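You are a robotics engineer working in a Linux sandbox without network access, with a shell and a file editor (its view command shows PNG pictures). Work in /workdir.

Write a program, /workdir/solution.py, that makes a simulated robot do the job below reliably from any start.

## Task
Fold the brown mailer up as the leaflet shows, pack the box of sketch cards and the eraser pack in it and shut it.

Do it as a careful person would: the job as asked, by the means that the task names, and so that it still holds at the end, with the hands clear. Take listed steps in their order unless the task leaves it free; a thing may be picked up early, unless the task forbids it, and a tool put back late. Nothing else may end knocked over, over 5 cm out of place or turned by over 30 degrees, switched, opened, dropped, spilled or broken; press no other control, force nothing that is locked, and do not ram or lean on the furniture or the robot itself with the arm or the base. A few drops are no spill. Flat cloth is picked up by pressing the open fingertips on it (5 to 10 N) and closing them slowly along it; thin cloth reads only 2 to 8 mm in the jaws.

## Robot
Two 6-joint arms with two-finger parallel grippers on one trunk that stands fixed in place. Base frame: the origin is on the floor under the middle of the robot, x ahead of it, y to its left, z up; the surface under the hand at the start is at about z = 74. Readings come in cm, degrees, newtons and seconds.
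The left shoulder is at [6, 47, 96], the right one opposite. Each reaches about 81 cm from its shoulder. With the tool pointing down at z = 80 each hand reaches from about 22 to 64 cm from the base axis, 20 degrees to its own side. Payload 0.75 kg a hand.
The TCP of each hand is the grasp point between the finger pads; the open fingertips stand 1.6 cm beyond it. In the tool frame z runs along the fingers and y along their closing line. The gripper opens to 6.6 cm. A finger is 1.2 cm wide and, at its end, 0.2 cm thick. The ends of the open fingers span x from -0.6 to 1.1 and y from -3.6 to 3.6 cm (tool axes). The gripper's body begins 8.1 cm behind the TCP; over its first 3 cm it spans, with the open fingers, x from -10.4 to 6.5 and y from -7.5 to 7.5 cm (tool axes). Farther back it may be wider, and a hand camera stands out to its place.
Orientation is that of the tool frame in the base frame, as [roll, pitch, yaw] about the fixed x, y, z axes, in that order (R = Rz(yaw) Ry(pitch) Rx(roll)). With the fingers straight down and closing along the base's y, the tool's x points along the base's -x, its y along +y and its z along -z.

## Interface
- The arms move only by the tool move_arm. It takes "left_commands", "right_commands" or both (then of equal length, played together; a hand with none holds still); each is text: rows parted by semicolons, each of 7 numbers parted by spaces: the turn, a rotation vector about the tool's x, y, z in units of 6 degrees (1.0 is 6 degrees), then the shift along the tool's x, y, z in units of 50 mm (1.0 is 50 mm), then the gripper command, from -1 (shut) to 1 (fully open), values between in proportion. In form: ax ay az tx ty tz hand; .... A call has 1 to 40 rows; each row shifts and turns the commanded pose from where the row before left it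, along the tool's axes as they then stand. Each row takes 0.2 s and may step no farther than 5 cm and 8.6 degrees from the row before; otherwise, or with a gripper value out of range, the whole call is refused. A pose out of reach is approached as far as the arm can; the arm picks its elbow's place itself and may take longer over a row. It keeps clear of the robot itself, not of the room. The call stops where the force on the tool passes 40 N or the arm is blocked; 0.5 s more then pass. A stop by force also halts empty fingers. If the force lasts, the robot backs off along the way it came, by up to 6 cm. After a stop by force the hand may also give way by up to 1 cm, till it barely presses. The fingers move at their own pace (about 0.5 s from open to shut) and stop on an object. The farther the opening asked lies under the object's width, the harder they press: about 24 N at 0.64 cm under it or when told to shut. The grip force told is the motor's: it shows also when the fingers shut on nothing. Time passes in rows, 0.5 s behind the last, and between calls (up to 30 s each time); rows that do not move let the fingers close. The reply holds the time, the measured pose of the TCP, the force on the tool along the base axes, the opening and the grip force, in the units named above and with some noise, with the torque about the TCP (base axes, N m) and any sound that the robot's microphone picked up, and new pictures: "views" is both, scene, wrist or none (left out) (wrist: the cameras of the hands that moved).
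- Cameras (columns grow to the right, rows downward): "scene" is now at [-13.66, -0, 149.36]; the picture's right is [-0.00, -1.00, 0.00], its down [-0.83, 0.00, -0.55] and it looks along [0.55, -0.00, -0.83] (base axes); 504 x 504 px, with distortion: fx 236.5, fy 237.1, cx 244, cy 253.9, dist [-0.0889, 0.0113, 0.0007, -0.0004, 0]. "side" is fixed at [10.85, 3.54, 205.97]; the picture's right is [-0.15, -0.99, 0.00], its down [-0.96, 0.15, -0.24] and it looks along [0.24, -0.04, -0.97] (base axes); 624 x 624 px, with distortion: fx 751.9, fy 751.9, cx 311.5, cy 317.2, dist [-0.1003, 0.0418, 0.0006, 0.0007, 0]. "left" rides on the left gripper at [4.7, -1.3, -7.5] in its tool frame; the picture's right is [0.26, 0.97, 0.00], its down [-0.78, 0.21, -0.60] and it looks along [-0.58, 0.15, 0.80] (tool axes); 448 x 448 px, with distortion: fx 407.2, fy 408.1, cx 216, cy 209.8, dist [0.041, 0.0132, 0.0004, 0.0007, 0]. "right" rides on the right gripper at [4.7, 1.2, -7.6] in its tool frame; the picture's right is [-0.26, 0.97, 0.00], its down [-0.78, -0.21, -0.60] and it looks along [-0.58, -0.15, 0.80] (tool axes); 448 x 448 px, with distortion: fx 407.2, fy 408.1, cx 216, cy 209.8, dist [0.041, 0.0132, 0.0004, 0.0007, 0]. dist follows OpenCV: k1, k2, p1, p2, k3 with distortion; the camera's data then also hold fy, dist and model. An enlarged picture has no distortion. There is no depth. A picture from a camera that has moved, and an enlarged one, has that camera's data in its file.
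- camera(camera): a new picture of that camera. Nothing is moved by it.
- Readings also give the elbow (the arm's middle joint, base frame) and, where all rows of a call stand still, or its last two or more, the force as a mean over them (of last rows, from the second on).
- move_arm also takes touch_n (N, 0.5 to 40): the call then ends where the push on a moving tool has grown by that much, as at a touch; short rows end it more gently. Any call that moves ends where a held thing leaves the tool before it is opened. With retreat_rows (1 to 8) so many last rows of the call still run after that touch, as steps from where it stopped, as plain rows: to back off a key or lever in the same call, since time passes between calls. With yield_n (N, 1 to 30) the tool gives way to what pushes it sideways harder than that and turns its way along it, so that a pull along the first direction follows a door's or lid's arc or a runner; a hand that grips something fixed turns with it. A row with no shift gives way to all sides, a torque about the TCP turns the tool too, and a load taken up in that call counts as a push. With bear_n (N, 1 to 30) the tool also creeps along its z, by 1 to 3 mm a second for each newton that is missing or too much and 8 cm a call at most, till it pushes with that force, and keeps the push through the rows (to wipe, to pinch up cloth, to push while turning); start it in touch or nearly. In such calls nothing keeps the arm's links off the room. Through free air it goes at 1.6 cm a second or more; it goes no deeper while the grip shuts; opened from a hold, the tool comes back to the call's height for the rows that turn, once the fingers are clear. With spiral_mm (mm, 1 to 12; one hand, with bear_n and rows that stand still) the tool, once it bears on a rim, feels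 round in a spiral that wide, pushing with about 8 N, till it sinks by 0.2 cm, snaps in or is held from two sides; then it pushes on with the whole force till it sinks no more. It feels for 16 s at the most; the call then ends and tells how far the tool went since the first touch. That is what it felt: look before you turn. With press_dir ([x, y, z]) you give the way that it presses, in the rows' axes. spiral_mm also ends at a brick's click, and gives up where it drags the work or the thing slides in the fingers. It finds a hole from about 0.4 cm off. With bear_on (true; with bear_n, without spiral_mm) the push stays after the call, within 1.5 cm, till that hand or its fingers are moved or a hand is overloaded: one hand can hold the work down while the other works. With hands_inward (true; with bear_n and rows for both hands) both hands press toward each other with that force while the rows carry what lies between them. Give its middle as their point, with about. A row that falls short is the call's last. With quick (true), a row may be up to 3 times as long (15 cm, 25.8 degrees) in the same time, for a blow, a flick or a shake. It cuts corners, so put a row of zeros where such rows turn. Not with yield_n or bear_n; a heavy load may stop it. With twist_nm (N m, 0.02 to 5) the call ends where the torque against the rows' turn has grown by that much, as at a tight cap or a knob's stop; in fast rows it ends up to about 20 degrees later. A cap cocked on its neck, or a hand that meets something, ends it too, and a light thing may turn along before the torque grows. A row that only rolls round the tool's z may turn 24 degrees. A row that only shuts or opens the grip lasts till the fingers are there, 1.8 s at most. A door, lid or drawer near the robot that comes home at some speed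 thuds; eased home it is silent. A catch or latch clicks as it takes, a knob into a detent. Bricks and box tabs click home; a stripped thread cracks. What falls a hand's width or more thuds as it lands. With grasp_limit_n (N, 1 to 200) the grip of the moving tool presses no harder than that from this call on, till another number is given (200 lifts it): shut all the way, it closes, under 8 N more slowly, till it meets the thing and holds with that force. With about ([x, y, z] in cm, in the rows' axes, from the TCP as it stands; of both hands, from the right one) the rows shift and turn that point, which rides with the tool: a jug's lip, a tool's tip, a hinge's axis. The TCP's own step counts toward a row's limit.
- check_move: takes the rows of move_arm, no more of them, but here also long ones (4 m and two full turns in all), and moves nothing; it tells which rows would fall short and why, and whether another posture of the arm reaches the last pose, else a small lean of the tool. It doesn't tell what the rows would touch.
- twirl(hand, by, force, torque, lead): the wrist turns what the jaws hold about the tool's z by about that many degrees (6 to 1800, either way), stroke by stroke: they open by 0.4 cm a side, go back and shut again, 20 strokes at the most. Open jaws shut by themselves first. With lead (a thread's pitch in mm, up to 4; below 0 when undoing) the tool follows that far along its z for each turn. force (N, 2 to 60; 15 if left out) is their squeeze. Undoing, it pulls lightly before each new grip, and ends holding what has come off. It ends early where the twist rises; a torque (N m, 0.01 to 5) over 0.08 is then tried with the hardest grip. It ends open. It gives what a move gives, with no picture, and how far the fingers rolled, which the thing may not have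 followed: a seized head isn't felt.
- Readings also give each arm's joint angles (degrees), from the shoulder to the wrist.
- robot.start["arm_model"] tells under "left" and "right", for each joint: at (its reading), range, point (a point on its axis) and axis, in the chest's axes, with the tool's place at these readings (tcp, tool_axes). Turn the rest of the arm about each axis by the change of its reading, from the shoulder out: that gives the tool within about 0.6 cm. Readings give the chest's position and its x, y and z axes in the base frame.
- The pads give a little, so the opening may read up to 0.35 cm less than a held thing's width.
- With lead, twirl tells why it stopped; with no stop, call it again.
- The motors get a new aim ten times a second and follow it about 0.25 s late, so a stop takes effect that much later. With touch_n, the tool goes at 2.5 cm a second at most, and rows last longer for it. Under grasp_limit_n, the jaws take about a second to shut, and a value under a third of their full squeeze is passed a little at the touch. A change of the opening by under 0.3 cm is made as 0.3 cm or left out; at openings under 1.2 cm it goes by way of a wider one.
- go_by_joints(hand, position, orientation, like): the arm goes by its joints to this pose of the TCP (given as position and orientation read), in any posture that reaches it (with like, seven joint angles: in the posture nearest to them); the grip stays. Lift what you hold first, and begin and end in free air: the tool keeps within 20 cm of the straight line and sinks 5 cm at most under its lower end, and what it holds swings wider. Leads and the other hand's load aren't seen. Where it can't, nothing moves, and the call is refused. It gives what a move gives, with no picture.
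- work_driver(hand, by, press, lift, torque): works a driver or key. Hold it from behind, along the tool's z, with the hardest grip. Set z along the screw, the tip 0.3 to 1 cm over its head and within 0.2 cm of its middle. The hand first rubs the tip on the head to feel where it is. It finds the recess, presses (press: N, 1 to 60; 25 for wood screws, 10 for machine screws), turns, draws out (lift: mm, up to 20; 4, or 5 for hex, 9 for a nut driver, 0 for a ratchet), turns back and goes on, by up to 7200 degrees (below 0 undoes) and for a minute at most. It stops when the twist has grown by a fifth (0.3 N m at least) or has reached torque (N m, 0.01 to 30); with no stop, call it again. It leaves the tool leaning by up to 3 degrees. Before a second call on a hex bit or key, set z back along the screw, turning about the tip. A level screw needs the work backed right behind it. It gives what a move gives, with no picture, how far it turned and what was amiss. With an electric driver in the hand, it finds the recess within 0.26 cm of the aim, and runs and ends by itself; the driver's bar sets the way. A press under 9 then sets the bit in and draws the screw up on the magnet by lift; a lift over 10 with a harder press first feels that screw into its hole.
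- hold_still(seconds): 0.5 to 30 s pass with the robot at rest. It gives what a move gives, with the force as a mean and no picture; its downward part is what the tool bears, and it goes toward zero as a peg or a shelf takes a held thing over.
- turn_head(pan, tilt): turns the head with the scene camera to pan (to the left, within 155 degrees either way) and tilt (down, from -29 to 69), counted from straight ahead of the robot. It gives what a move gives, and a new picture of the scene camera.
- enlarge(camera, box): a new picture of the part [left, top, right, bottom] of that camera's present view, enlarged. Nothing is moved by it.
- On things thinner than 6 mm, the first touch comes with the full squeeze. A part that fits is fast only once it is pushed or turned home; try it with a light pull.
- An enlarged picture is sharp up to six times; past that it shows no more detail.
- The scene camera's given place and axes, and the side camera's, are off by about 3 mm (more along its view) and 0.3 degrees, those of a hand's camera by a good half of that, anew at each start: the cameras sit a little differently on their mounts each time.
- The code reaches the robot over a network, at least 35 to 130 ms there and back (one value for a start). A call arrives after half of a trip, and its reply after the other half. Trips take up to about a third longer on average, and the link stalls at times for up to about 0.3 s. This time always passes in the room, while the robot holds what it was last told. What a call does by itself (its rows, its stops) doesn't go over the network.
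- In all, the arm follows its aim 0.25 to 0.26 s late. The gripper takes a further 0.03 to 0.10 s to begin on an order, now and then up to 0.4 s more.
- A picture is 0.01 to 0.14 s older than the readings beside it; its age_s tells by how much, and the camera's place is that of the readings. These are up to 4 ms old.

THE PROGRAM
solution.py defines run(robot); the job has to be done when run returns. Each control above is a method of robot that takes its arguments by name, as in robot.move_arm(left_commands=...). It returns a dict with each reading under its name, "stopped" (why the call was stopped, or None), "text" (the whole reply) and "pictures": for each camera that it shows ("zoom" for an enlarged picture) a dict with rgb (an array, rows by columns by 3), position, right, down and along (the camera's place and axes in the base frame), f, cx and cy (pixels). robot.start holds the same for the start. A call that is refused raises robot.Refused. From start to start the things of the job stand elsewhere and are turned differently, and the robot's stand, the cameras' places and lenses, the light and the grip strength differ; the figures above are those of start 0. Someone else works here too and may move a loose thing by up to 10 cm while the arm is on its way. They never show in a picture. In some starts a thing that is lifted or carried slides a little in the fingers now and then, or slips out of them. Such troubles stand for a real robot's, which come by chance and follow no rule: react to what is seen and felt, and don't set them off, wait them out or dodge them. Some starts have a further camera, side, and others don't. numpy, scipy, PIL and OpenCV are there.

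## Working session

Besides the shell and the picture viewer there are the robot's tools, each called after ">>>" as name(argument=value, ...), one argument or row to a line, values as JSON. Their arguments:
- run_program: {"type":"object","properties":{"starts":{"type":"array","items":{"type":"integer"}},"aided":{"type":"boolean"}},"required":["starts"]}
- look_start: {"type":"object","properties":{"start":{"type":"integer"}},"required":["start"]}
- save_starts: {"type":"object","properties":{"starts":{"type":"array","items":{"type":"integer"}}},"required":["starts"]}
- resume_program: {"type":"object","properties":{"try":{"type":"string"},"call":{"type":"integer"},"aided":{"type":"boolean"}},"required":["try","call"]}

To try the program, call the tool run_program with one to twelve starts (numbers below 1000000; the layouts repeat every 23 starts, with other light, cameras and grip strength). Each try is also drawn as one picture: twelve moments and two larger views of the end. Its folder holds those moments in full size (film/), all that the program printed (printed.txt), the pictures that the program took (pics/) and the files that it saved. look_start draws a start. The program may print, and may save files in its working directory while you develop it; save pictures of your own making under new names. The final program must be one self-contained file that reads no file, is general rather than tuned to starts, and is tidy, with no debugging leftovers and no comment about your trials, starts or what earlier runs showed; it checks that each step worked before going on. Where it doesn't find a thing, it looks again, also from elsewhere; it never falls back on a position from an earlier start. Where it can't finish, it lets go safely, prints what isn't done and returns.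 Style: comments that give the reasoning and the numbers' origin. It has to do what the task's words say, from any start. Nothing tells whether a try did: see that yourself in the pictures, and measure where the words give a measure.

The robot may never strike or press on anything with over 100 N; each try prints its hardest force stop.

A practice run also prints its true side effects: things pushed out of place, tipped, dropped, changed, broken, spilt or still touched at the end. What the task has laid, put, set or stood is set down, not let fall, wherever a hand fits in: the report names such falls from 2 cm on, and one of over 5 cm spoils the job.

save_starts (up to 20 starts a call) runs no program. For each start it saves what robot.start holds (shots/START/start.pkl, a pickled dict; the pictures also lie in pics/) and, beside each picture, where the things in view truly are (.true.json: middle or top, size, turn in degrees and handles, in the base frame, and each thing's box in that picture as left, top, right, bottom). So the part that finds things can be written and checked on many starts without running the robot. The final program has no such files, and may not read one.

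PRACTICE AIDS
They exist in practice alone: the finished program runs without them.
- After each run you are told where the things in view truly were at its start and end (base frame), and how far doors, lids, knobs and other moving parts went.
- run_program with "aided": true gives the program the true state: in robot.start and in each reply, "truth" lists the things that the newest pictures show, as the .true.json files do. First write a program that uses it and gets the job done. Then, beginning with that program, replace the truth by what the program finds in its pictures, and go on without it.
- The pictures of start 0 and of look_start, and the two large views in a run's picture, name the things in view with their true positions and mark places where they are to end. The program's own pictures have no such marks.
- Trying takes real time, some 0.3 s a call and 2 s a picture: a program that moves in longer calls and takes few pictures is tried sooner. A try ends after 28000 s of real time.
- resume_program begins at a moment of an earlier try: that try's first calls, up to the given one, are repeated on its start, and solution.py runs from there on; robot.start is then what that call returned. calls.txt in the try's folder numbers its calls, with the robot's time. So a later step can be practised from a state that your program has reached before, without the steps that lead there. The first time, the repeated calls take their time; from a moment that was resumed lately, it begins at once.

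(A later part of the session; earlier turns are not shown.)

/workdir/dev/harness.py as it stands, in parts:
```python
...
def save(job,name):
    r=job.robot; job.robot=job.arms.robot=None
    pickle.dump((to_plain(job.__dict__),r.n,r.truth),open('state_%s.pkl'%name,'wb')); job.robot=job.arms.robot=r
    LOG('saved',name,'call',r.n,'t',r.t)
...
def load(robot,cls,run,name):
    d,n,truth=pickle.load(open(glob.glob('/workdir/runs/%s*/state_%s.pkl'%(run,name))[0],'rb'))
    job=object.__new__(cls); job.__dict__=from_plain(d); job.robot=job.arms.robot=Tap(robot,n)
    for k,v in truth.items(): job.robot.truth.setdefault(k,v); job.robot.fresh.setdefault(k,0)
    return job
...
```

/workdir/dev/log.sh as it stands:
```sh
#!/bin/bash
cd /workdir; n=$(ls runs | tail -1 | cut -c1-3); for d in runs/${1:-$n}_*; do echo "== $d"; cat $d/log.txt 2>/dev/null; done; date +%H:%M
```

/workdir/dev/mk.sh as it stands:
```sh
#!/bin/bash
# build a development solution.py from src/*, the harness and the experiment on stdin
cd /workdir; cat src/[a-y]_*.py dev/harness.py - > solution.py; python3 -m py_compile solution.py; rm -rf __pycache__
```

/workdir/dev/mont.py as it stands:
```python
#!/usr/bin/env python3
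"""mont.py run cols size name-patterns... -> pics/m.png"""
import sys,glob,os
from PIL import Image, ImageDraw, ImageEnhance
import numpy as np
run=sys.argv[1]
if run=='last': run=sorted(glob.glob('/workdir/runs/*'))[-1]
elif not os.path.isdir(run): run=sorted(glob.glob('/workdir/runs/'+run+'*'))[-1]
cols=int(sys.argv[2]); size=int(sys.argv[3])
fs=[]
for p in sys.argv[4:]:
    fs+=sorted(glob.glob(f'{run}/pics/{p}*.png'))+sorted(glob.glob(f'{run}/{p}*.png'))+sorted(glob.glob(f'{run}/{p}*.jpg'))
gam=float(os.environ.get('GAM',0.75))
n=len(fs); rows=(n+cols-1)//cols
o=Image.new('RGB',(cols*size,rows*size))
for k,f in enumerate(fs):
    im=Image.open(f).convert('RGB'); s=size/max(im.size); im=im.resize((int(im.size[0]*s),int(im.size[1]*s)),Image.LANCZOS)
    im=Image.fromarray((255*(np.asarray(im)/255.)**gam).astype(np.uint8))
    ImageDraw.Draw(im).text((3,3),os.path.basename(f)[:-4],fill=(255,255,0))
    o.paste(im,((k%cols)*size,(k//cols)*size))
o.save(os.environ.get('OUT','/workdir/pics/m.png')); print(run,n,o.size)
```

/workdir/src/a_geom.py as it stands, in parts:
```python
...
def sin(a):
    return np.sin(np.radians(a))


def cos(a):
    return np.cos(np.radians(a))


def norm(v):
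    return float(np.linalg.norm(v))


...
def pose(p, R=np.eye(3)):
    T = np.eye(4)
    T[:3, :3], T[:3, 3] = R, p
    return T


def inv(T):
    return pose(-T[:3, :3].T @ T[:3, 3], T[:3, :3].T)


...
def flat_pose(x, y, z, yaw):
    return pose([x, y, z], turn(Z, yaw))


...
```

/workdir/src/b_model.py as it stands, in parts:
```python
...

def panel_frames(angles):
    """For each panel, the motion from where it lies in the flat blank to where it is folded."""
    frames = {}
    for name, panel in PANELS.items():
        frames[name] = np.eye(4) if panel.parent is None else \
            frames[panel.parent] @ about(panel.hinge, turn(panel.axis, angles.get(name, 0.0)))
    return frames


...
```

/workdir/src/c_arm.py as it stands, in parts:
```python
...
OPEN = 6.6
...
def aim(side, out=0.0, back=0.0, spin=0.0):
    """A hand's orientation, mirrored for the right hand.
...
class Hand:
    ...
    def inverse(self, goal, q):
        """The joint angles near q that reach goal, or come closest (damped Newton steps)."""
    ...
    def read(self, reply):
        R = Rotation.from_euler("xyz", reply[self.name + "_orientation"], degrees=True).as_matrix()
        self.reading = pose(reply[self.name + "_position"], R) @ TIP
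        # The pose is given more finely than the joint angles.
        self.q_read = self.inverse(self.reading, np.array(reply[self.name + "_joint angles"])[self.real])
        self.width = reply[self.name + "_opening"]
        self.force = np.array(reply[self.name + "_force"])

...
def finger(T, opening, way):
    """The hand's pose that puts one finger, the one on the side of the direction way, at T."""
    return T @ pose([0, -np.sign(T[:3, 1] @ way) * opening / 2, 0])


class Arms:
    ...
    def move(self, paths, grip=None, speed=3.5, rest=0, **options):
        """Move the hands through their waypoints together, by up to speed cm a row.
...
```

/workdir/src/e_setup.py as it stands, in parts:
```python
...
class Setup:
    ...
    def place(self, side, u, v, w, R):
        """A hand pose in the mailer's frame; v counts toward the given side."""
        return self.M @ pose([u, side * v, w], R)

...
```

```bash
cd /workdir; cat > dev/fake.py <<'EOF'
"""Offline stand-in: ideal kinematics, joint limits, clearances, drawings."""
import sys,glob,pickle,numpy as np,cv2
from scipy.spatial import ConvexHull, cKDTree
def _box(x,y,z): return np.array([[a,b,c] for a in x for b in y for c in z],float)
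def _finger(sg):
    P=[]
    for z,x0,x1,y0,y1 in ((0,-.6,.6,0,.2),(-5.3,-2.25,1.95,.42,2.4),(-6.6,-2.85,2.6,.55,2.6),(-9,-2.1,1.9,.55,2.6)):
        P+=list(_box((x0,x1),(sg*y0,sg*y1),(z,)))
    return np.array(P)
def _hull(P):
    h=ConvexHull(P); S=[]
    for s in h.simplices:
        a,b,c=P[s]; n=int(max(np.linalg.norm(a-b),np.linalg.norm(a-c),np.linalg.norm(b-c))/.7)+1
        S+=[a+(b-a)*i/n+(c-a)*k/n for i in range(n+1) for k in range(n+1-i)]
    S=np.array(S); S=S[np.unique(np.round(S/.35).astype(int),axis=0,return_index=True)[1]]
    return dict(P=P,eq=h.equations,S=np.vstack([S,P]),tri=h.simplices)
PARTS={'f+':_hull(_finger(1)),'f-':_hull(_finger(-1)),'rail':_hull(np.vstack([_box((-1.9,1.9),(-7.5,7.5),(-8.9,-11.7)),_box((-3.9,2.9),(-2.2,2.2),(-10.2,-12))])),
 'd405':_hull(np.array([[x,y,z] for z,x in ((-11.2,-10.5),(-13.7,-11.7),(-15.6,-7.3),(-15,-3.8),(-13,-3.8),(-12.6,-6.5)) for y in (-2.2,2.2)])),
 'cam':_hull(np.array([[x,y,z] for z,x in ((-8.6,5.4),(-9.8,6.4),(-11,4.7),(-9.8,3.8)) for y in (-2.4,2.4)])),
 'wrist':_hull(np.array([[3.8*np.cos(a),3.8*np.sin(a),z] for a in np.arange(8)*np.pi/4 for z in (-12,-24)]))}
def part_poses(T,o):
    out={}
    for n in PARTS:
        D=np.eye(4); D[1,3]={'f+':o/2,'f-':-o/2}.get(n,0); out[n]=T@D
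    return out
def _ap(T,P): return P@T[:3,:3].T+T[:3,3]
def sd(n,T,W):
    Q=(W-T[:3,3])@T[:3,:3]; e=PARTS[n]['eq']; return (Q@e[:,:3].T+e[:,3]).max(1)
def hand_hand(Ta,oa,Tb,ob):
    A,B=part_poses(Ta,oa),part_poses(Tb,ob); best=(99,)
    for a in A:
        W=_ap(A[a],PARTS[a]['S'][::2])
        for b in B:
            if np.linalg.norm(W.mean(0)-_ap(B[b],PARTS[b]['P']).mean(0))>20: continue
            d=sd(b,B[b],W).min()
            if d<best[0]: best=(round(float(d),1),a,b)
    return best
def hand_room(T,o):
    best=(99,); fb=99
    for a,P in part_poses(T,o).items():
        W=_ap(P,PARTS[a]['S'])
        pl=np.maximum(W[:,0]-18.3,W[:,2]-82.2).min()
        if pl<best[0]: best=(round(float(pl),1),a,'plate')
        t=W[:,2].min()-74
        if a[0]!='f' and t<best[0]: best=(round(float(t),1),a,'table')
    return best
_PS={}
def panel_samples(G,name):
    if name not in _PS:
        o=G['PANELS'][name].outline; lo,hi=o.min(0),o.max(0)
        P=[(u,v) for u in np.arange(lo[0],hi[0],.4) for v in np.arange(lo[1],hi[1],.4) if cv2.pointPolygonTest(o.astype(np.float32),(float(u),float(v)),False)>=0]
        for a,b in zip(o,np.roll(o,-1,0)):
            n=int(np.linalg.norm(a-b)/.2)+1; P+=[a+(b-a)*i/n for i in range(n)]
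        _PS[name]=np.c_[np.array(P),np.full(len(P),.125)]
    return _PS[name]
def hand_card(G,M,ang,T,o,lim=.6):
    F=G['panel_frames'](ang); out=[]
    PP=part_poses(T,o)
    for n in F:
        W=_ap(M@F[n],panel_samples(G,n))
        for a,P in PP.items():
            d=sd(a,P,W).min()-.125
            if d<lim: out.append((n,a,round(float(d),2)))
    return out
def draw(G,M,ang,hands,views=((0,0),(90,0),(0,89),(35,35)),size=380,half=20,centre=(2,0,7),label=''):
    """views: (azimuth, elevation); azimuth 0 looks from the robot, 90 from the left"""
    F=G['panel_frames'](ang); polys=[]; Mi=np.linalg.inv(M)
    for n,p in G['PANELS'].items():
        polys.append((_ap(F[n],np.c_[p.outline,np.full(len(p.outline),.125)]),(215,170,110),1))
    for k,(T,o) in enumerate(hands):
        for a,P in part_poses(Mi@T,o).items():
            W=_ap(P,PARTS[a]['P'])
            for t in PARTS[a]['tri']: polys.append((W[t],(110,130,220) if k==0 else (220,110,120),0))
    ims=[]
    for az,el in views:
        az,el=np.radians([az,el]); fw=np.array([np.cos(az)*np.cos(el),-np.sin(az)*np.cos(el),-np.sin(el)]); r=np.array([-np.sin(az),-np.cos(az),0]); dn=np.cross(fw,r)
        im=np.full((size,size,3),245,np.uint8); zb=np.full((size,size),1e9); s=size/2/half; yy,xx=np.mgrid[:size,:size]; edges=[]
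        for P,c,e in polys:
            Q=np.c_[(P-centre)@r*s+size/2,(P-centre)@dn*s+size/2,(P-centre)@fw]
            nrm=np.sum(np.cross(Q,np.roll(Q,-1,0)),0); n3=np.sum(np.cross(P,np.roll(P,-1,0)),0); n3/=np.linalg.norm(n3)+1e-9
            if e: edges.append(Q)
            if abs(nrm[2])<1e-3: continue
            m=np.zeros((size,size),np.uint8); cv2.fillPoly(m,[np.round(Q[:,:2]).astype(np.int32)],1); iy,ix=np.nonzero(m)
            z=np.clip(Q[0,2]-(nrm[0]*(ix-Q[0,0])+nrm[1]*(iy-Q[0,1]))/nrm[2],Q[:,2].min(),Q[:,2].max()); ok=z<zb[iy,ix]
            zb[iy[ok],ix[ok]]=z[ok]; im[iy[ok],ix[ok]]=np.array(c)*(.6+.4*abs(n3@[.3,.5,.81]))
        for Q in edges:
            for a,b in zip(Q,np.roll(Q,-1,0)):
                L=a+(b-a)*np.linspace(0,1,int(np.linalg.norm((a-b)[:2]))+2)[:,None]; ix,iy=np.round(L[:,:2]).astype(int).T
                ok=(ix>=0)&(iy>=0)&(ix<size)&(iy<size); ix,iy,z=ix[ok],iy[ok],L[ok,2]; vis=z<zb[iy,ix]+.4
                im[iy[vis],ix[vis]]=(60,30,0); h=~vis&(np.arange(len(ix))%4==0); im[iy[h],ix[h]]=(120,80,40)
        ims.append(im)
    im=np.hstack(ims); cv2.putText(im,label,(3,14),0,.45,(0,0,0),1); return im
def source():
    G={}
    exec(''.join(open(f).read() for f in sorted(glob.glob('/workdir/src/[a-y]_*.py')))+open('/workdir/dev/harness.py').read(),G); return G
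def hands(G):
    st=pickle.load(open('/workdir/shots/2/start.pkl','rb')); return {s:G['Hand'](s,st) for s in (1,-1)}
def reach(G,h,T,via=None):
    """joint angles reached by a straight move from the parked pose"""
    A=via if via is not None else G['pose']([32,h.side*27,100],G['aim'](h.side,10,0,-60)); q=h.inverse(A,h.at)
    for f in np.linspace(0,1,12): q=h.inverse(G['between'](A,T,f),q)
    w=T[:3,3]-21.55*T[:3,2]-[6,h.side*47,96]
    bad=(q<h.limits[:,0]+4).any() or (q>h.limits[:,1]-4).any() or np.linalg.norm(w)>59
    return ('BAD ' if bad else '')+'r=%.1f q=%s'%(np.linalg.norm(w),q.astype(int))
EOF
python3 - <<'EOF'
import sys; sys.path.insert(0,'/workdir/dev')
from fake import *
G=source(); globals().update(G); H=hands(G)
M=flat_pose(35.4,1.2,74,-7)
P=lambda s,u,v,w,R:M@pose([u,s*v,w],R)
TL=P(1,0,7,.5,aim(1,25,0,-90))
ims=[]
for u,w in ((-12,0),(-3,2.5)):
  TR=finger(P(-1,u,5,w,aim(-1,12,-12,-90)),6.6,-X)
  print(reach(G,H[1],TL),reach(G,H[-1],TR),hand_hand(TL,6.6,TR,6.6),hand_room(TR,6.6))
  ims.append(draw(G,M,{},[(TL,6.6),(TR,6.6)]))
cv2.imwrite('pics/m.png',np.vstack(ims)[:,:,::-1])
EOF
```

```text
r=43.3 q=[ 43  37  99  38  33 -83] r=43.1 q=[ 69  35  99 -17  31   1] (6.1, 'rail', 'd405') (-0.9, 'rail', 'plate')
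r=43.3 q=[ 43  37  99  38  33 -83] r=46.1 q=[ 58  36  91 -10  36 -15] (-1.1, 'd405', 'd405') (6.5, 'rail', 'plate')
```

View /workdir/pics/m.png

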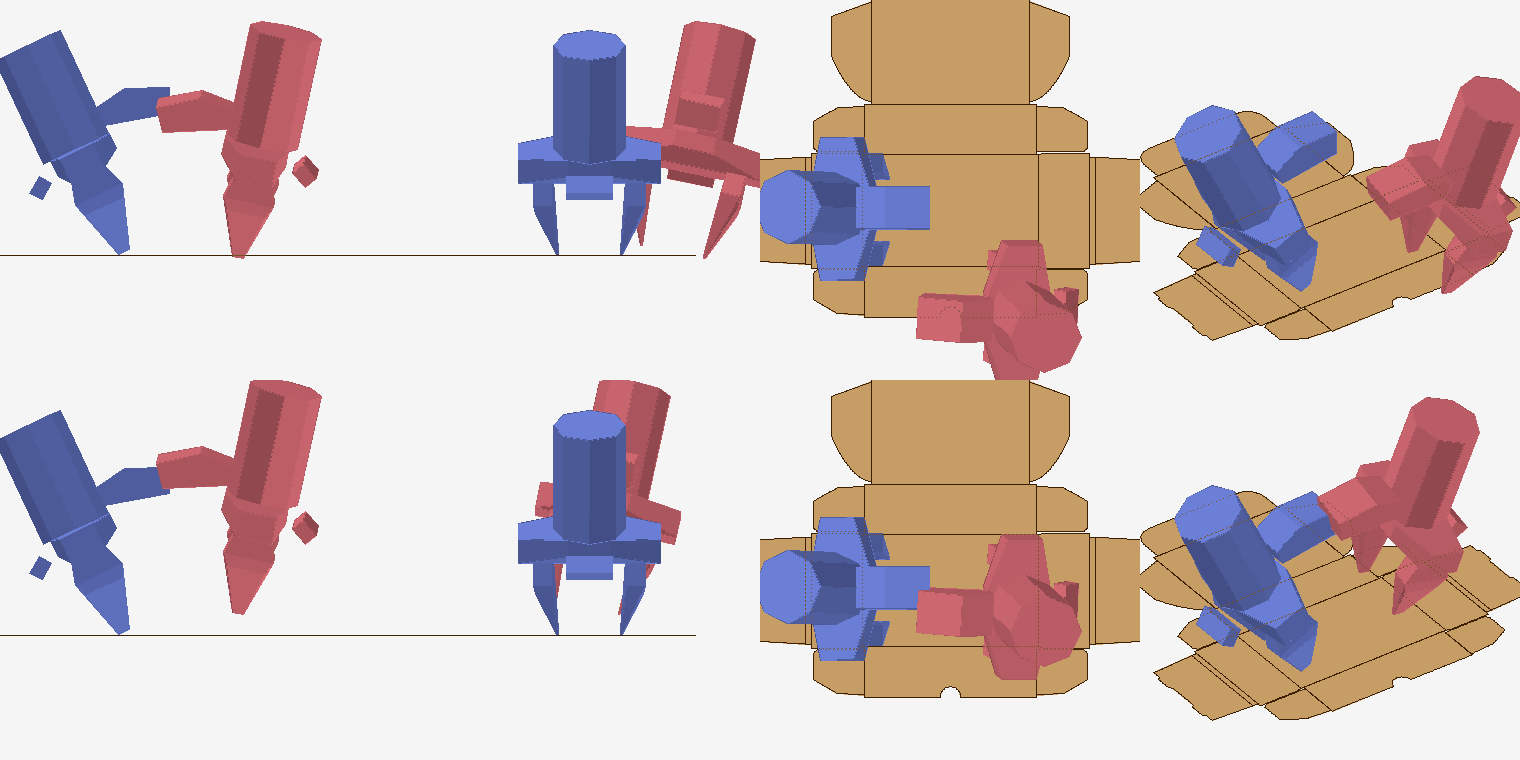

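```bash
cd /workdir; dev/mk.sh <<'EOF'
def run(robot):
    j=load(robot,Setup,'008','cal')
    A=j.arms
    RL=aim(1,0,0,0)
    R=aim(-1,8,-6,-90)
    F=lambda u,w,v=4: finger(j.place(-1,u,v,w,R),OPEN,-X)
    A.move({1:j.place(1,3.5,5,3,RL),-1:F(-12,3)})
    A.move({1:j.place(1,3.5,5,-.6,RL),-1:F(-12,-.1)},speed=.7); S(j,1,-1)
    for u,w in ((-11.3,0),(-10.9,0),(-10.6,0.0),(-10.6,.3),(-10.6,.6),(-10.6,1),(-10.4,1.5),(-10,2)):
        A.move({-1:F(u,w)},speed=.2); S(j,-1); T(j)
    save(j,'up')
    for u,w in ((-8,3),(-6.3,3.5),(-10,3.5),(-4.5,3.5),(-9,3.5),(-3,2.5),(-8,3.5)):
        A.move({-1:F(u,w)},speed=.5); S(j,-1); T(j)
    robot.hold_still(seconds=20); T(j)
EOF
```

```text
(no output)
```

>>> resume_program(
  try="008_start2",
  call=20,
  aided=true,
)

```text
start 2: the program crashed; ended at 44 s after 2 calls; force stops 0; side effects: mailer is still touched; picture: runs/009_start2/film.png
truly, at the start (base frame, cm): brown mailer middle [36.1, 1.2, 74.1], turned -97.0 degrees; box of sketch cards middle [46.7, -21.0, 74.9], turned 114.0 degrees; brown mailer inside top [36.5, 1.1, 74.3], turned -97.0 degrees; eraser pack middle [49.8, 29.0, 74.9], turned 160.0 degrees; brown mailer right wall top middle [34.3, -13.7, 74.1], turned to 0.0 degrees (shut 90.0, open 0.0); brown mailer right outer wall middle [34.7, -10.7, 74.1], turned to -0.0 degrees (shut 90.0, open 0.0); brown mailer right inner wall middle [34.0, -16.6, 74.1], turned to 0.0 degrees (shut 90.0, open 0.0); brown mailer right front ear middle [26.3, -9.3, 74.1], turned to -0.0 degrees (shut 90.0, open 0.0); brown mailer right back ear middle [43.1, -11.3, 74.1], turned to 0.0 degrees (shut 90.0, open 0.0); brown mailer left front ear middle [29.1, 13.7, 74.1], turned to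 -0.0 degrees (shut 90.0, open 0.0); brown mailer left outer wall middle [37.5, 13.1, 74.1], turned to -0.0 degrees (shut 90.0, open 0.0); brown mailer left wall top middle [37.9, 16.1, 74.1], turned to 0.0 degrees (shut 90.0, open 0.0); brown mailer front wall middle [27.6, 2.2, 74.1], turned to 0.0 degrees (shut 90.0, open 0.0); brown mailer left inner wall middle [38.2, 19.0, 74.1], turned to 0.0 degrees (shut 90.0, open 0.0); brown mailer back wall middle [44.6, 0.2, 74.1], turned to -0.0 degrees (shut 90.0, open 0.0); brown mailer right lid wing middle [51.9, -10.9, 74.1], turned to 0.0 degrees (shut 90.0, open 0.0)
truly, at the end (base frame, cm): brown mailer middle [36.1, 1.2, 74.1], turned -97.0 degrees; box of sketch cards middle [46.7, -21.0, 74.9], turned 114.0 degrees; brown mailer inside top [36.5, 1.1, 74.3], turned -97.0 degrees; eraser pack middle [49.8, 29.0, 74.9], turned 160.0 degrees; brown mailer front wall middle [27.6, 2.2, 74.2], turned to 0.0 degrees (shut 90.0, open 0.0); brown mailer back wall middle [44.6, 0.1, 74.1], turned to 0.0 degrees (shut 90.0, open 0.0); brown mailer right front ear middle [26.3, -9.3, 74.2], turned to 0.0 degrees (shut 90.0, open 0.0); brown mailer left outer wall middle [37.5, 13.1, 74.2], turned to 0.0 degrees (shut 90.0, open 0.0); brown mailer left back ear middle [45.8, 11.7, 74.2], turned to 0.0 degrees (shut 90.0, open 0.0); brown mailer left wall top middle [37.9, 16.0, 74.2], turned to -0.0 degrees (shut 90.0, open 0.0); brown mailer right outer wall middle [34.7, -10.8, 74.2], turned to 0.0 degrees (shut 90.0, open 0.0); brown mailer left inner wall middle [38.2, 19.0, 74.2], turned to -0.0 degrees (shut 90.0, open 0.0); brown mailer left front ear middle [29.1, 13.7, 74.2], turned to 0.0 degrees (shut 90.0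, open 0.0); brown mailer right wall top middle [34.3, -13.7, 74.2], turned to -0.0 degrees (shut 90.0, open 0.0); brown mailer lid middle [52.9, -0.9, 74.1], turned to -0.0 degrees (shut 90.0, open 0.0); brown mailer left lid wing middle [54.3, 9.2, 74.2], turned to 0.0 degrees (shut 90.0, open 0.0)
truly, parts that move: brown mailer right wall top turns from 90 (shut) to 0 (open) degrees: 0 at the start, 0 to 0 on the way, -0 at the end; brown mailer right outer wall turns from 90 (shut) to 0 (open) degrees: -0 at the start, -0 to -0 on the way, 0 at the end; brown mailer right inner wall turns from 90 (shut) to 0 (open) degrees: 0 at the start, 0 to 0 on the way, 0 at the end; brown mailer right front ear turns from 90 (shut) to 0 (open) degrees: -0 at the start, -0 to -0 on the way, 0 at the end; brown mailer right back ear turns from 90 (shut) to 0 (open) degrees: 0 at the start, 0 to 0 on the way, 0 at the end; brown mailer left front ear turns from 90 (shut) to 0 (open) degrees: -0 at the start, -0 to -0 on the way, 0 at the end; brown mailer left outer wall turns from 90 (shut) to 0 (open) degrees: -0 at the start, -0 to -0 on the way, 0 at the end; brown mailer left wall top turns from 90 (shut) to 0 (open) degrees: 0 at the start, 0 to 0 on the way, -0 at the end
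Traceback (most recent call last):
  File "solution.py", line 658, in run
    A.move({1:j.place(1,3.5,5,-.6,RL),-1:F(-12,-.1)},speed=.7); S(j,1,-1)
    ~~~~~~^^^^^^^^^^^^^^^^^^^^^^^^^^^^^^^^^^^^^^^^^^^^^^^^^^^^
  File "solution.py", line 299, in move
    self.take(reply, list(poses))
    ~~~~~~~~~^^^^^^^^^^^^^^^^^^^^
  File "solution.py", line 309, in take
    raise Trouble("a move was cut short: %s" % (reply["stopped"] or [v for k, v in reply.items() if " hand" in k]))
<run_path>.Trouble: a move was cut short: ["row 6 (row 6: the arm would meet the robot's body; short by 0.5 cm and 0.0 degrees)"]
```

```bash
cd /workdir; dev/log.sh | cut -c1-150
```

```text
== runs/009_start2
   >> right hand out of reach, approached as far as the arm can: row 6 (row 6: the arm would meet the robot's body; short by 0.5 cm and 0.0 degrees)
03:20
```

```bash
cd /workdir; sed -i 's/R=aim(-1,8,-6,-90)/R=aim(-1,6,-3.5,-90)/; s/lambda u,w,v=4/lambda u,w,v=2.5/; s/F(-12,/F(-11.7,/g; s/j.place(1,3.5,5,/j.place(1,4.5,5,/g' solution.py
```

```text
(no output)
```

>>> resume_program(
  try="008_start2",
  call=20,
  aided=true,
)

```text
start 2: the program ran to its end; ended at 92 s after 34 calls; force stops 0; side effects: mailer is still touched; picture: runs/010_start2/film.png
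truly, at the start (base frame, cm): brown mailer middle [36.1, 1.2, 74.1], turned -97.0 degrees; box of sketch cards middle [46.7, -21.0, 74.9], turned 114.0 degrees; brown mailer inside top [36.5, 1.1, 74.3], turned -97.0 degrees; eraser pack middle [49.8, 29.0, 74.9], turned 160.0 degrees; brown mailer right wall top middle [34.3, -13.7, 74.1], turned to 0.0 degrees (shut 90.0, open 0.0); brown mailer right outer wall middle [34.7, -10.7, 74.1], turned to -0.0 degrees (shut 90.0, open 0.0); brown mailer right inner wall middle [34.0, -16.6, 74.1], turned to 0.0 degrees (shut 90.0, open 0.0); brown mailer right front ear middle [26.3, -9.3, 74.1], turned to -0.0 degrees (shut 90.0, open 0.0); brown mailer right back ear middle [43.1, -11.3, 74.1], turned to 0.0 degrees (shut 90.0, open 0.0); brown mailer left front ear middle [29.1, 13.7, 74.1], turned to -0.0 degrees (shut 90.0, open 0.0); brown mailer left outer wall middle [37.5, 13.1, 74.1], turned to -0.0 degrees (shut 90.0, open 0.0); brown mailer left wall top middle [37.9, 16.1, 74.1], turned to 0.0 degrees (shut 90.0, open 0.0); brown mailer front wall middle [27.6, 2.2, 74.1], turned to 0.0 degrees (shut 90.0, open 0.0); brown mailer left inner wall middle [38.2, 19.0, 74.1], turned to 0.0 degrees (shut 90.0, open 0.0); brown mailer back wall middle [44.6, 0.2, 74.1], turned to -0.0 degrees (shut 90.0, open 0.0); brown mailer right lid wing middle [51.9, -10.9, 74.1], turned to 0.0 degrees (shut 90.0, open 0.0)
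truly, at the end (base frame, cm): brown mailer middle [36.6, 1.1, 74.1], turned -97.0 degrees; box of sketch cards middle [46.7, -21.0, 74.9], turned 114.0 degrees; brown mailer inside top [37.0, 1.1, 74.3], turned -97.0 degrees; eraser pack middle [49.8, 29.0, 74.9], turned 160.0 degrees; brown mailer front wall middle [28.1, 2.1, 74.2], turned to 1.2 degrees (shut 90.0, open 0.0); brown mailer back wall middle [45.1, 0.2, 74.1], turned to -0.0 degrees (shut 90.0, open 0.0); brown mailer left back ear middle [46.3, 11.7, 74.2], turned to 0.0 degrees (shut 90.0, open 0.0); brown mailer left outer wall middle [37.9, 13.1, 74.2], turned to 0.0 degrees (shut 90.0, open 0.0); brown mailer right front ear middle [26.9, -9.4, 74.2], turned to 0.0 degrees (shut 90.0, open 0.0); brown mailer left wall top middle [38.3, 16.0, 74.2], turned to -0.0 degrees (shut 90.0, open 0.0); brown mailer right outer wall middle [35.2, -10.8, 74.2], turned to 0.0 degrees (shut 90.0, open 0.0); brown mailer lid middle [53.4, -0.8, 74.2], turned to 0.0 degrees (shut 90.0, open 0.0); brown mailer left lid wing middle [54.7, 9.3, 74.2], turned to 0.0 degrees (shut 90.0, open 0.0); brown mailer left inner wall middle [38.6, 18.9, 74.2], turned to -0.0 degrees (shut 90.0, open 0.0); brown mailer right wall top middle [34.9, -13.8, 74.2], turned to -0.0 degrees (shut 90.0, open 0.0); brown mailer left front ear middle [29.5, 13.6, 74.2], turned to 0.0 degrees (shut 90.0, open 0.0)
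truly, parts that move: brown mailer right wall top turns from 90 (shut) to 0 (open) degrees: 0 at the start, 0 to 0 on the way, -0 at the end; brown mailer right outer wall turns from 90 (shut) to 0 (open) degrees: -0 at the start, -0 to -0 on the way, 0 at the end; brown mailer right inner wall turns from 90 (shut) to 0 (open) degrees: 0 at the start, 0 to 0 on the way, 0 at the end; brown mailer right front ear turns from 90 (shut) to 0 (open) degrees: -0 at the start, -0 to -0 on the way, 0 at the end; brown mailer right back ear turns from 90 (shut) to 0 (open) degrees: 0 at the start, 0 to 0 on the way, 0 at the end; brown mailer left front ear turns from 90 (shut) to 0 (open) degrees: -0 at the start, -0 to -0 on the way, 0 at the end; brown mailer left outer wall turns from 90 (shut) to 0 (open) degrees: -0 at the start, -0 to -0 on the way, 0 at the end; brown mailer left wall top turns from 90 (shut) to 0 (open) degrees: 0 at the start, 0 to 0 on the way, -0 at the end
```

```bash
cd /workdir; dev/log.sh | cut -c1-150
```

```text
== runs/010_start2
  #22 l at [4.53 4.88 0.35] lag [-0.03  0.12 -0.95] F [-5.62  5.34 11.9 ] o 6.51 w61
  #22 r at [-8.38 -2.63  0.1 ] lag [-0.02  0.11 -0.  ] F [ 0.17 -2.1   5.1 ] o 6.6 w43
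  #23 r at [-7.86 -2.58  0.16] lag [-0.15  0.06  0.04] F [-1.21 -3.98  1.7 ] o 6.6 w44
T#24  [36.1, 1.1, 74.1] -7.0 tilt 0 
  #25 r at [-7.84 -2.55  0.14] lag [0.23 0.02 0.06] F [-3.66 -5.3   1.4 ] o 6.6 w44
T#26  [36.1, 1.1, 74.1] -7.0 tilt 0 
  #27 r at [-7.82 -2.52  0.09] lag [ 0.51 -0.    0.11] F [-3.39 -5.87  1.8 ] o 6.6 w44
T#28  [36.2, 1.1, 74.1] -7.0 tilt 0 
  #29 r at [-7.8  -2.47  0.13] lag [ 0.49 -0.05  0.37] F [-1.83  2.49 -2.5 ] o 6.6 w44
T#30  [36.2, 1.1, 74.2] -7.0 tilt 0 
  #31 r at [-7.76 -2.43  0.28] lag [ 0.45 -0.1   0.52] F [-1.38  2.95 -4.5 ] o 6.6 w44
T#32  [36.2, 1.1, 74.2] -7.0 tilt 0 front=1
  #33 r at [-7.16 -2.42  0.92] lag [-0.14 -0.1   0.28] F [ 0.5   2.38 -3.  ] o 6.6 w45
T#34  [36.2, 1.0, 74.1] -7.0 tilt 0 front=1
  #35 r at [-7.05 -2.51  1.32] lag [-0.06 -0.02  0.38] F [-0.29  2.28 -3.2 ] o 6.6 w45
T#36  [36.2, 1.0, 74.1] -7.0 tilt 0 front=1
  #37 r at [-6.61 -2.71  1.77] lag [-0.09  0.19  0.43] F [-0.89  0.69 -2.8 ] o 6.6 w46
T#38  [36.2, 1.0, 74.1] -7.0 tilt 0 front=1
saved up call 38 t 54.4
  #39 r at [-4.62 -2.52  3.05] lag [-0.08 -0.    0.15] F [-0.47 -1.87 -1.6 ] o 6.6 w48
T#40  [36.3, 1.0, 74.1] -7.0 tilt 0 front=1
  #41 r at [-2.98 -2.57  3.63] lag [-0.03  0.05  0.07] F [-2.47 -6.76  0.7 ] o 6.6 w50
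T#42  [36.3, 1.0, 74.1] -7.0 tilt 0 front=1
  #43 r at [-6.61 -2.69  3.24] lag [-0.1   0.17  0.46] F [ 2.51  5.66 -3.  ] o 6.6 w48
T#44  [36.3, 1.0, 74.1] -7.0 tilt 0 front=1
  #45 r at [-2.81 -2.23  3.53] lag [ 1.61 -0.29  0.17] F [ -8.34 -11.34   1.6 ] o 6.46 w52
T#46  [36.4, 1.0, 74.1] -6.0 tilt 0 front=1
  #47 r at [-5.81 -2.68  3.23] lag [0.1  0.16 0.47] F [ 3.19  6.65 -2.9 ] o 6.6 w49
T#48  [36.4, 1.0, 74.1] -6.0 tilt 0 front=1
  #49 r at [-2.4  -1.87  2.79] lag [ 2.69 -0.65 -0.09] F [ -9.82 -10.02   3.6 ] o 6.42 w51
T#50  [36.6, 1.1, 74.1] -6.0 tilt 0 front=1
  #51 r at [-5.03 -2.73  3.31] lag [0.32 0.21 0.39] F [ 3.01  6.43 -1.9 ] o 6.6 w49
T#52  [36.6, 1.1, 74.1] -6.0 tilt 0 front=1
T#53  [36.6, 1.1, 74.1] -7.0 tilt 0 front=1
03:22
```

```bash
cd /workdir; dev/mk.sh <<'EOF'
def run(robot):
    j=load(robot,Setup,'008','cal')
    A=j.arms
    RL=aim(1,38,0,-90)
    R=aim(-1,15,-3.5,-90)
    F=lambda u,w,v=2.5: finger(j.place(-1,u,v,w,R),OPEN,-X)
    A.move({1:j.place(1,0,2,3,RL),-1:F(-11.7,3)},grip={1:0})
    A.move({1:j.place(1,0,2,-.8,RL),-1:F(-11.7,0)},speed=.7); S(j,1,-1)
    A.move({-1:F(-9.5,0)},speed=.4); S(j,-1); T(j)
    for u,w in ((-9.5,.6),(-9.5,1.0),(-9.5,1.5),(-9.5,2)):
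        A.move({-1:F(u,w)},speed=.4,views='wrist'); S(j,-1); T(j)
    save(j,'up')
    R=aim(-1,30,-3.5,-90)
    for u,w in ((-8,3),(-6.3,3.5),(-10,3.5),(-4.5,3.5),(-9,3.5),(-3,2.5),(-8,3.5)):
        A.move({-1:F(u,w,5)},speed=.5); S(j,-1); T(j)
    robot.hold_still(seconds=20); T(j)
EOF
```

```text
(no output)
```

>>> resume_program(
  try="008_start2",
  call=20,
  aided=true,
)

```text
start 2: the program ran to its end; ended at 90 s after 28 calls; force stops 0; side effects: mailer is still touched; picture: runs/011_start2/film.png
truly, at the start (base frame, cm): brown mailer middle [36.1, 1.2, 74.1], turned -97.0 degrees; box of sketch cards middle [46.7, -21.0, 74.9], turned 114.0 degrees; brown mailer inside top [36.5, 1.1, 74.3], turned -97.0 degrees; eraser pack middle [49.8, 29.0, 74.9], turned 160.0 degrees; brown mailer right wall top middle [34.3, -13.7, 74.1], turned to 0.0 degrees (shut 90.0, open 0.0); brown mailer right outer wall middle [34.7, -10.7, 74.1], turned to -0.0 degrees (shut 90.0, open 0.0); brown mailer right inner wall middle [34.0, -16.6, 74.1], turned to 0.0 degrees (shut 90.0, open 0.0); brown mailer right front ear middle [26.3, -9.3, 74.1], turned to -0.0 degrees (shut 90.0, open 0.0); brown mailer right back ear middle [43.1, -11.3, 74.1], turned to 0.0 degrees (shut 90.0, open 0.0); brown mailer left front ear middle [29.1, 13.7, 74.1], turned to -0.0 degrees (shut 90.0, open 0.0); brown mailer left outer wall middle [37.5, 13.1, 74.1], turned to -0.0 degrees (shut 90.0, open 0.0); brown mailer left wall top middle [37.9, 16.1, 74.1], turned to 0.0 degrees (shut 90.0, open 0.0); brown mailer front wall middle [27.6, 2.2, 74.1], turned to 0.0 degrees (shut 90.0, open 0.0); brown mailer left inner wall middle [38.2, 19.0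, 74.1], turned to 0.0 degrees (shut 90.0, open 0.0); brown mailer back wall middle [44.6, 0.2, 74.1], turned to -0.0 degrees (shut 90.0, open 0.0); brown mailer right lid wing middle [51.9, -10.9, 74.1], turned to 0.0 degrees (shut 90.0, open 0.0)
truly, at the end (base frame, cm): brown mailer middle [36.6, 0.3, 74.1], turned -96.0 degrees; box of sketch cards middle [46.7, -21.0, 74.9], turned 114.0 degrees; brown mailer inside top [37.0, 0.3, 74.3], turned -96.0 degrees; eraser pack middle [49.8, 29.0, 74.9], turned 160.0 degrees; brown mailer front wall middle [28.2, 1.2, 74.2], turned to 0.7 degrees (shut 90.0, open 0.0); brown mailer right front ear middle [27.0, -10.3, 74.2], turned to 0.0 degrees (shut 90.0, open 0.0); brown mailer back wall middle [45.1, -0.6, 74.1], turned to 0.0 degrees (shut 90.0, open 0.0); brown mailer left outer wall middle [37.9, 12.3, 74.2], turned to 0.0 degrees (shut 90.0, open 0.0); brown mailer right outer wall middle [35.3, -11.6, 74.1], turned to 0.0 degrees (shut 90.0, open 0.0); brown mailer left front ear middle [29.5, 12.8, 74.2], turned to 0.0 degrees (shut 90.0, open 0.0); brown mailer left wall top middle [38.2, 15.2, 74.2], turned to -0.0 degrees (shut 90.0, open 0.0); brown mailer left back ear middle [46.2, 10.9, 74.2], turned to 0.0 degrees (shut 90.0, open 0.0); brown mailer right wall top middle [35.0, -14.6, 74.2], turned to -0.0 degrees (shut 90.0, open 0.0); brown mailer right inner wall middle [34.7, -17.5, 74.2], turned to -0.0 degrees (shut 90.0, open 0.0); brown mailer left inner wall middle [38.6, 18.1, 74.2], turned to -0.0 degrees (shut 90.0, open 0.0); brown mailer right back ear middle [43.8, -12.1, 74.2], turned to 0.0 degrees (shut 90.0, open 0.0)
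truly, parts that move: brown mailer right wall top turns from 90 (shut) to 0 (open) degrees: 0 at the start, 0 to 0 on the way, -0 at the end; brown mailer right outer wall turns from 90 (shut) to 0 (open) degrees: -0 at the start, -0 to -0 on the way, 0 at the end; brown mailer right inner wall turns from 90 (shut) to 0 (open) degrees: 0 at the start, 0 to 0 on the way, -0 at the end; brown mailer right front ear turns from 90 (shut) to 0 (open) degrees: -0 at the start, -0 to -0 on the way, 0 at the end; brown mailer right back ear turns from 90 (shut) to 0 (open) degrees: 0 at the start, 0 to 0 on the way, 0 at the end; brown mailer left front ear turns from 90 (shut) to 0 (open) degrees: -0 at the start, -0 to -0 on the way, 0 at the end; brown mailer left outer wall turns from 90 (shut) to 0 (open) degrees: -0 at the start, -0 to -0 on the way, 0 at the end; brown mailer left wall top turns from 90 (shut) to 0 (open) degrees: 0 at the start, 0 to 0 on the way, -0 at the end
```

```bash
cd /workdir; dev/log.sh | cut -c1-150; dev/mont.py last 4 400 '0[0-9][1-9]_right' '010_right'
```

```text
== runs/011_start2
  #22 l at [0.46 1.27 0.75] lag [-0.46  0.73 -1.55] F [-5.21  6.09 16.7 ] o 0.0 w31
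  #22 r at [-8.26 -2.4   0.29] lag [-0.15 -0.15 -0.09] F [-1.4  -0.88  1.6 ] o 6.6 w29
  #23 r at [-7.41 -2.49  0.2 ] lag [ 1.21 -0.06 -0.01] F [-6.43 -9.69  6.7 ] o 6.6 w30
T#24  [36.5, 0.5, 74.1] -6.0 tilt 0 
  #25 r at [-7.3  -2.57  0.22] lag [1.1  0.02 0.57] F [-2.63  0.07 -2.9 ] o 6.6 w31
T#26  [36.6, 0.4, 74.1] -6.0 tilt 0 
  #27 r at [-7.25 -2.59  0.45] lag [1.05 0.04 0.74] F [-2.15  1.04 -5.4 ] o 6.6 w31
T#28  [36.6, 0.4, 74.1] -6.0 tilt 0 front=3
  #29 r at [-6.07 -2.82  1.31] lag [-0.14  0.26  0.38] F [ 0.11 -0.89 -3.4 ] o 6.6 w32
T#30  [36.6, 0.4, 74.1] -6.0 tilt 0 front=1
  #31 r at [-5.92 -2.74  1.8 ] lag [-0.28  0.19  0.39] F [-0.51  0.04 -3.3 ] o 6.6 w33
T#32  [36.6, 0.4, 74.1] -6.0 tilt 0 front=1
saved up call 32 t 50.9
  #33 r at [-4.6  -5.2   2.96] lag [-0.1   0.1   0.21] F [ 1.67  3.54 -4.1 ] o 6.6 w11
T#34  [36.6, 0.4, 74.1] -6.0 tilt 0 front=1
  #35 r at [-2.92 -5.09  3.72] lag [-0.09 -0.01 -0.04] F [-1.75 -4.46  1.  ] o 6.6 w13
T#36  [36.6, 0.4, 74.1] -6.0 tilt 0 front=1
  #37 r at [-6.57 -5.22  3.46] lag [-0.14  0.12  0.22] F [ 1.19  4.89 -2.6 ] o 6.6 w10
T#38  [36.6, 0.4, 74.1] -6.0 tilt 0 front=1
  #39 r at [-1.22 -5.06  3.76] lag [ 0.01 -0.04 -0.08] F [-2.45 -3.74  1.8 ] o 6.6 w15
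T#40  [36.6, 0.4, 74.1] -6.0 tilt 0 front=1
  #41 r at [-5.57 -5.2   3.43] lag [-0.13  0.1   0.24] F [ 2.66  3.66 -4.  ] o 6.6 w11
T#42  [36.6, 0.4, 74.1] -6.0 tilt 0 front=1
  #43 r at [ 0.3  -5.03  2.79] lag [-0.01 -0.07 -0.11] F [-3.01 -2.5   2.3 ] o 6.6 w16
T#44  [36.6, 0.4, 74.1] -6.0 tilt 0 front=1
  #45 r at [-4.69 -5.2   3.55] lag [-0.02  0.1   0.13] F [ 3.23  3.94 -1.9 ] o 6.6 w12
T#46  [36.6, 0.3, 74.1] -6.0 tilt 0 front=1
T#47  [36.6, 0.3, 74.1] -6.0 tilt 0 front=1
03:25
/workdir/runs/011_start2 3 (1600, 400)
```

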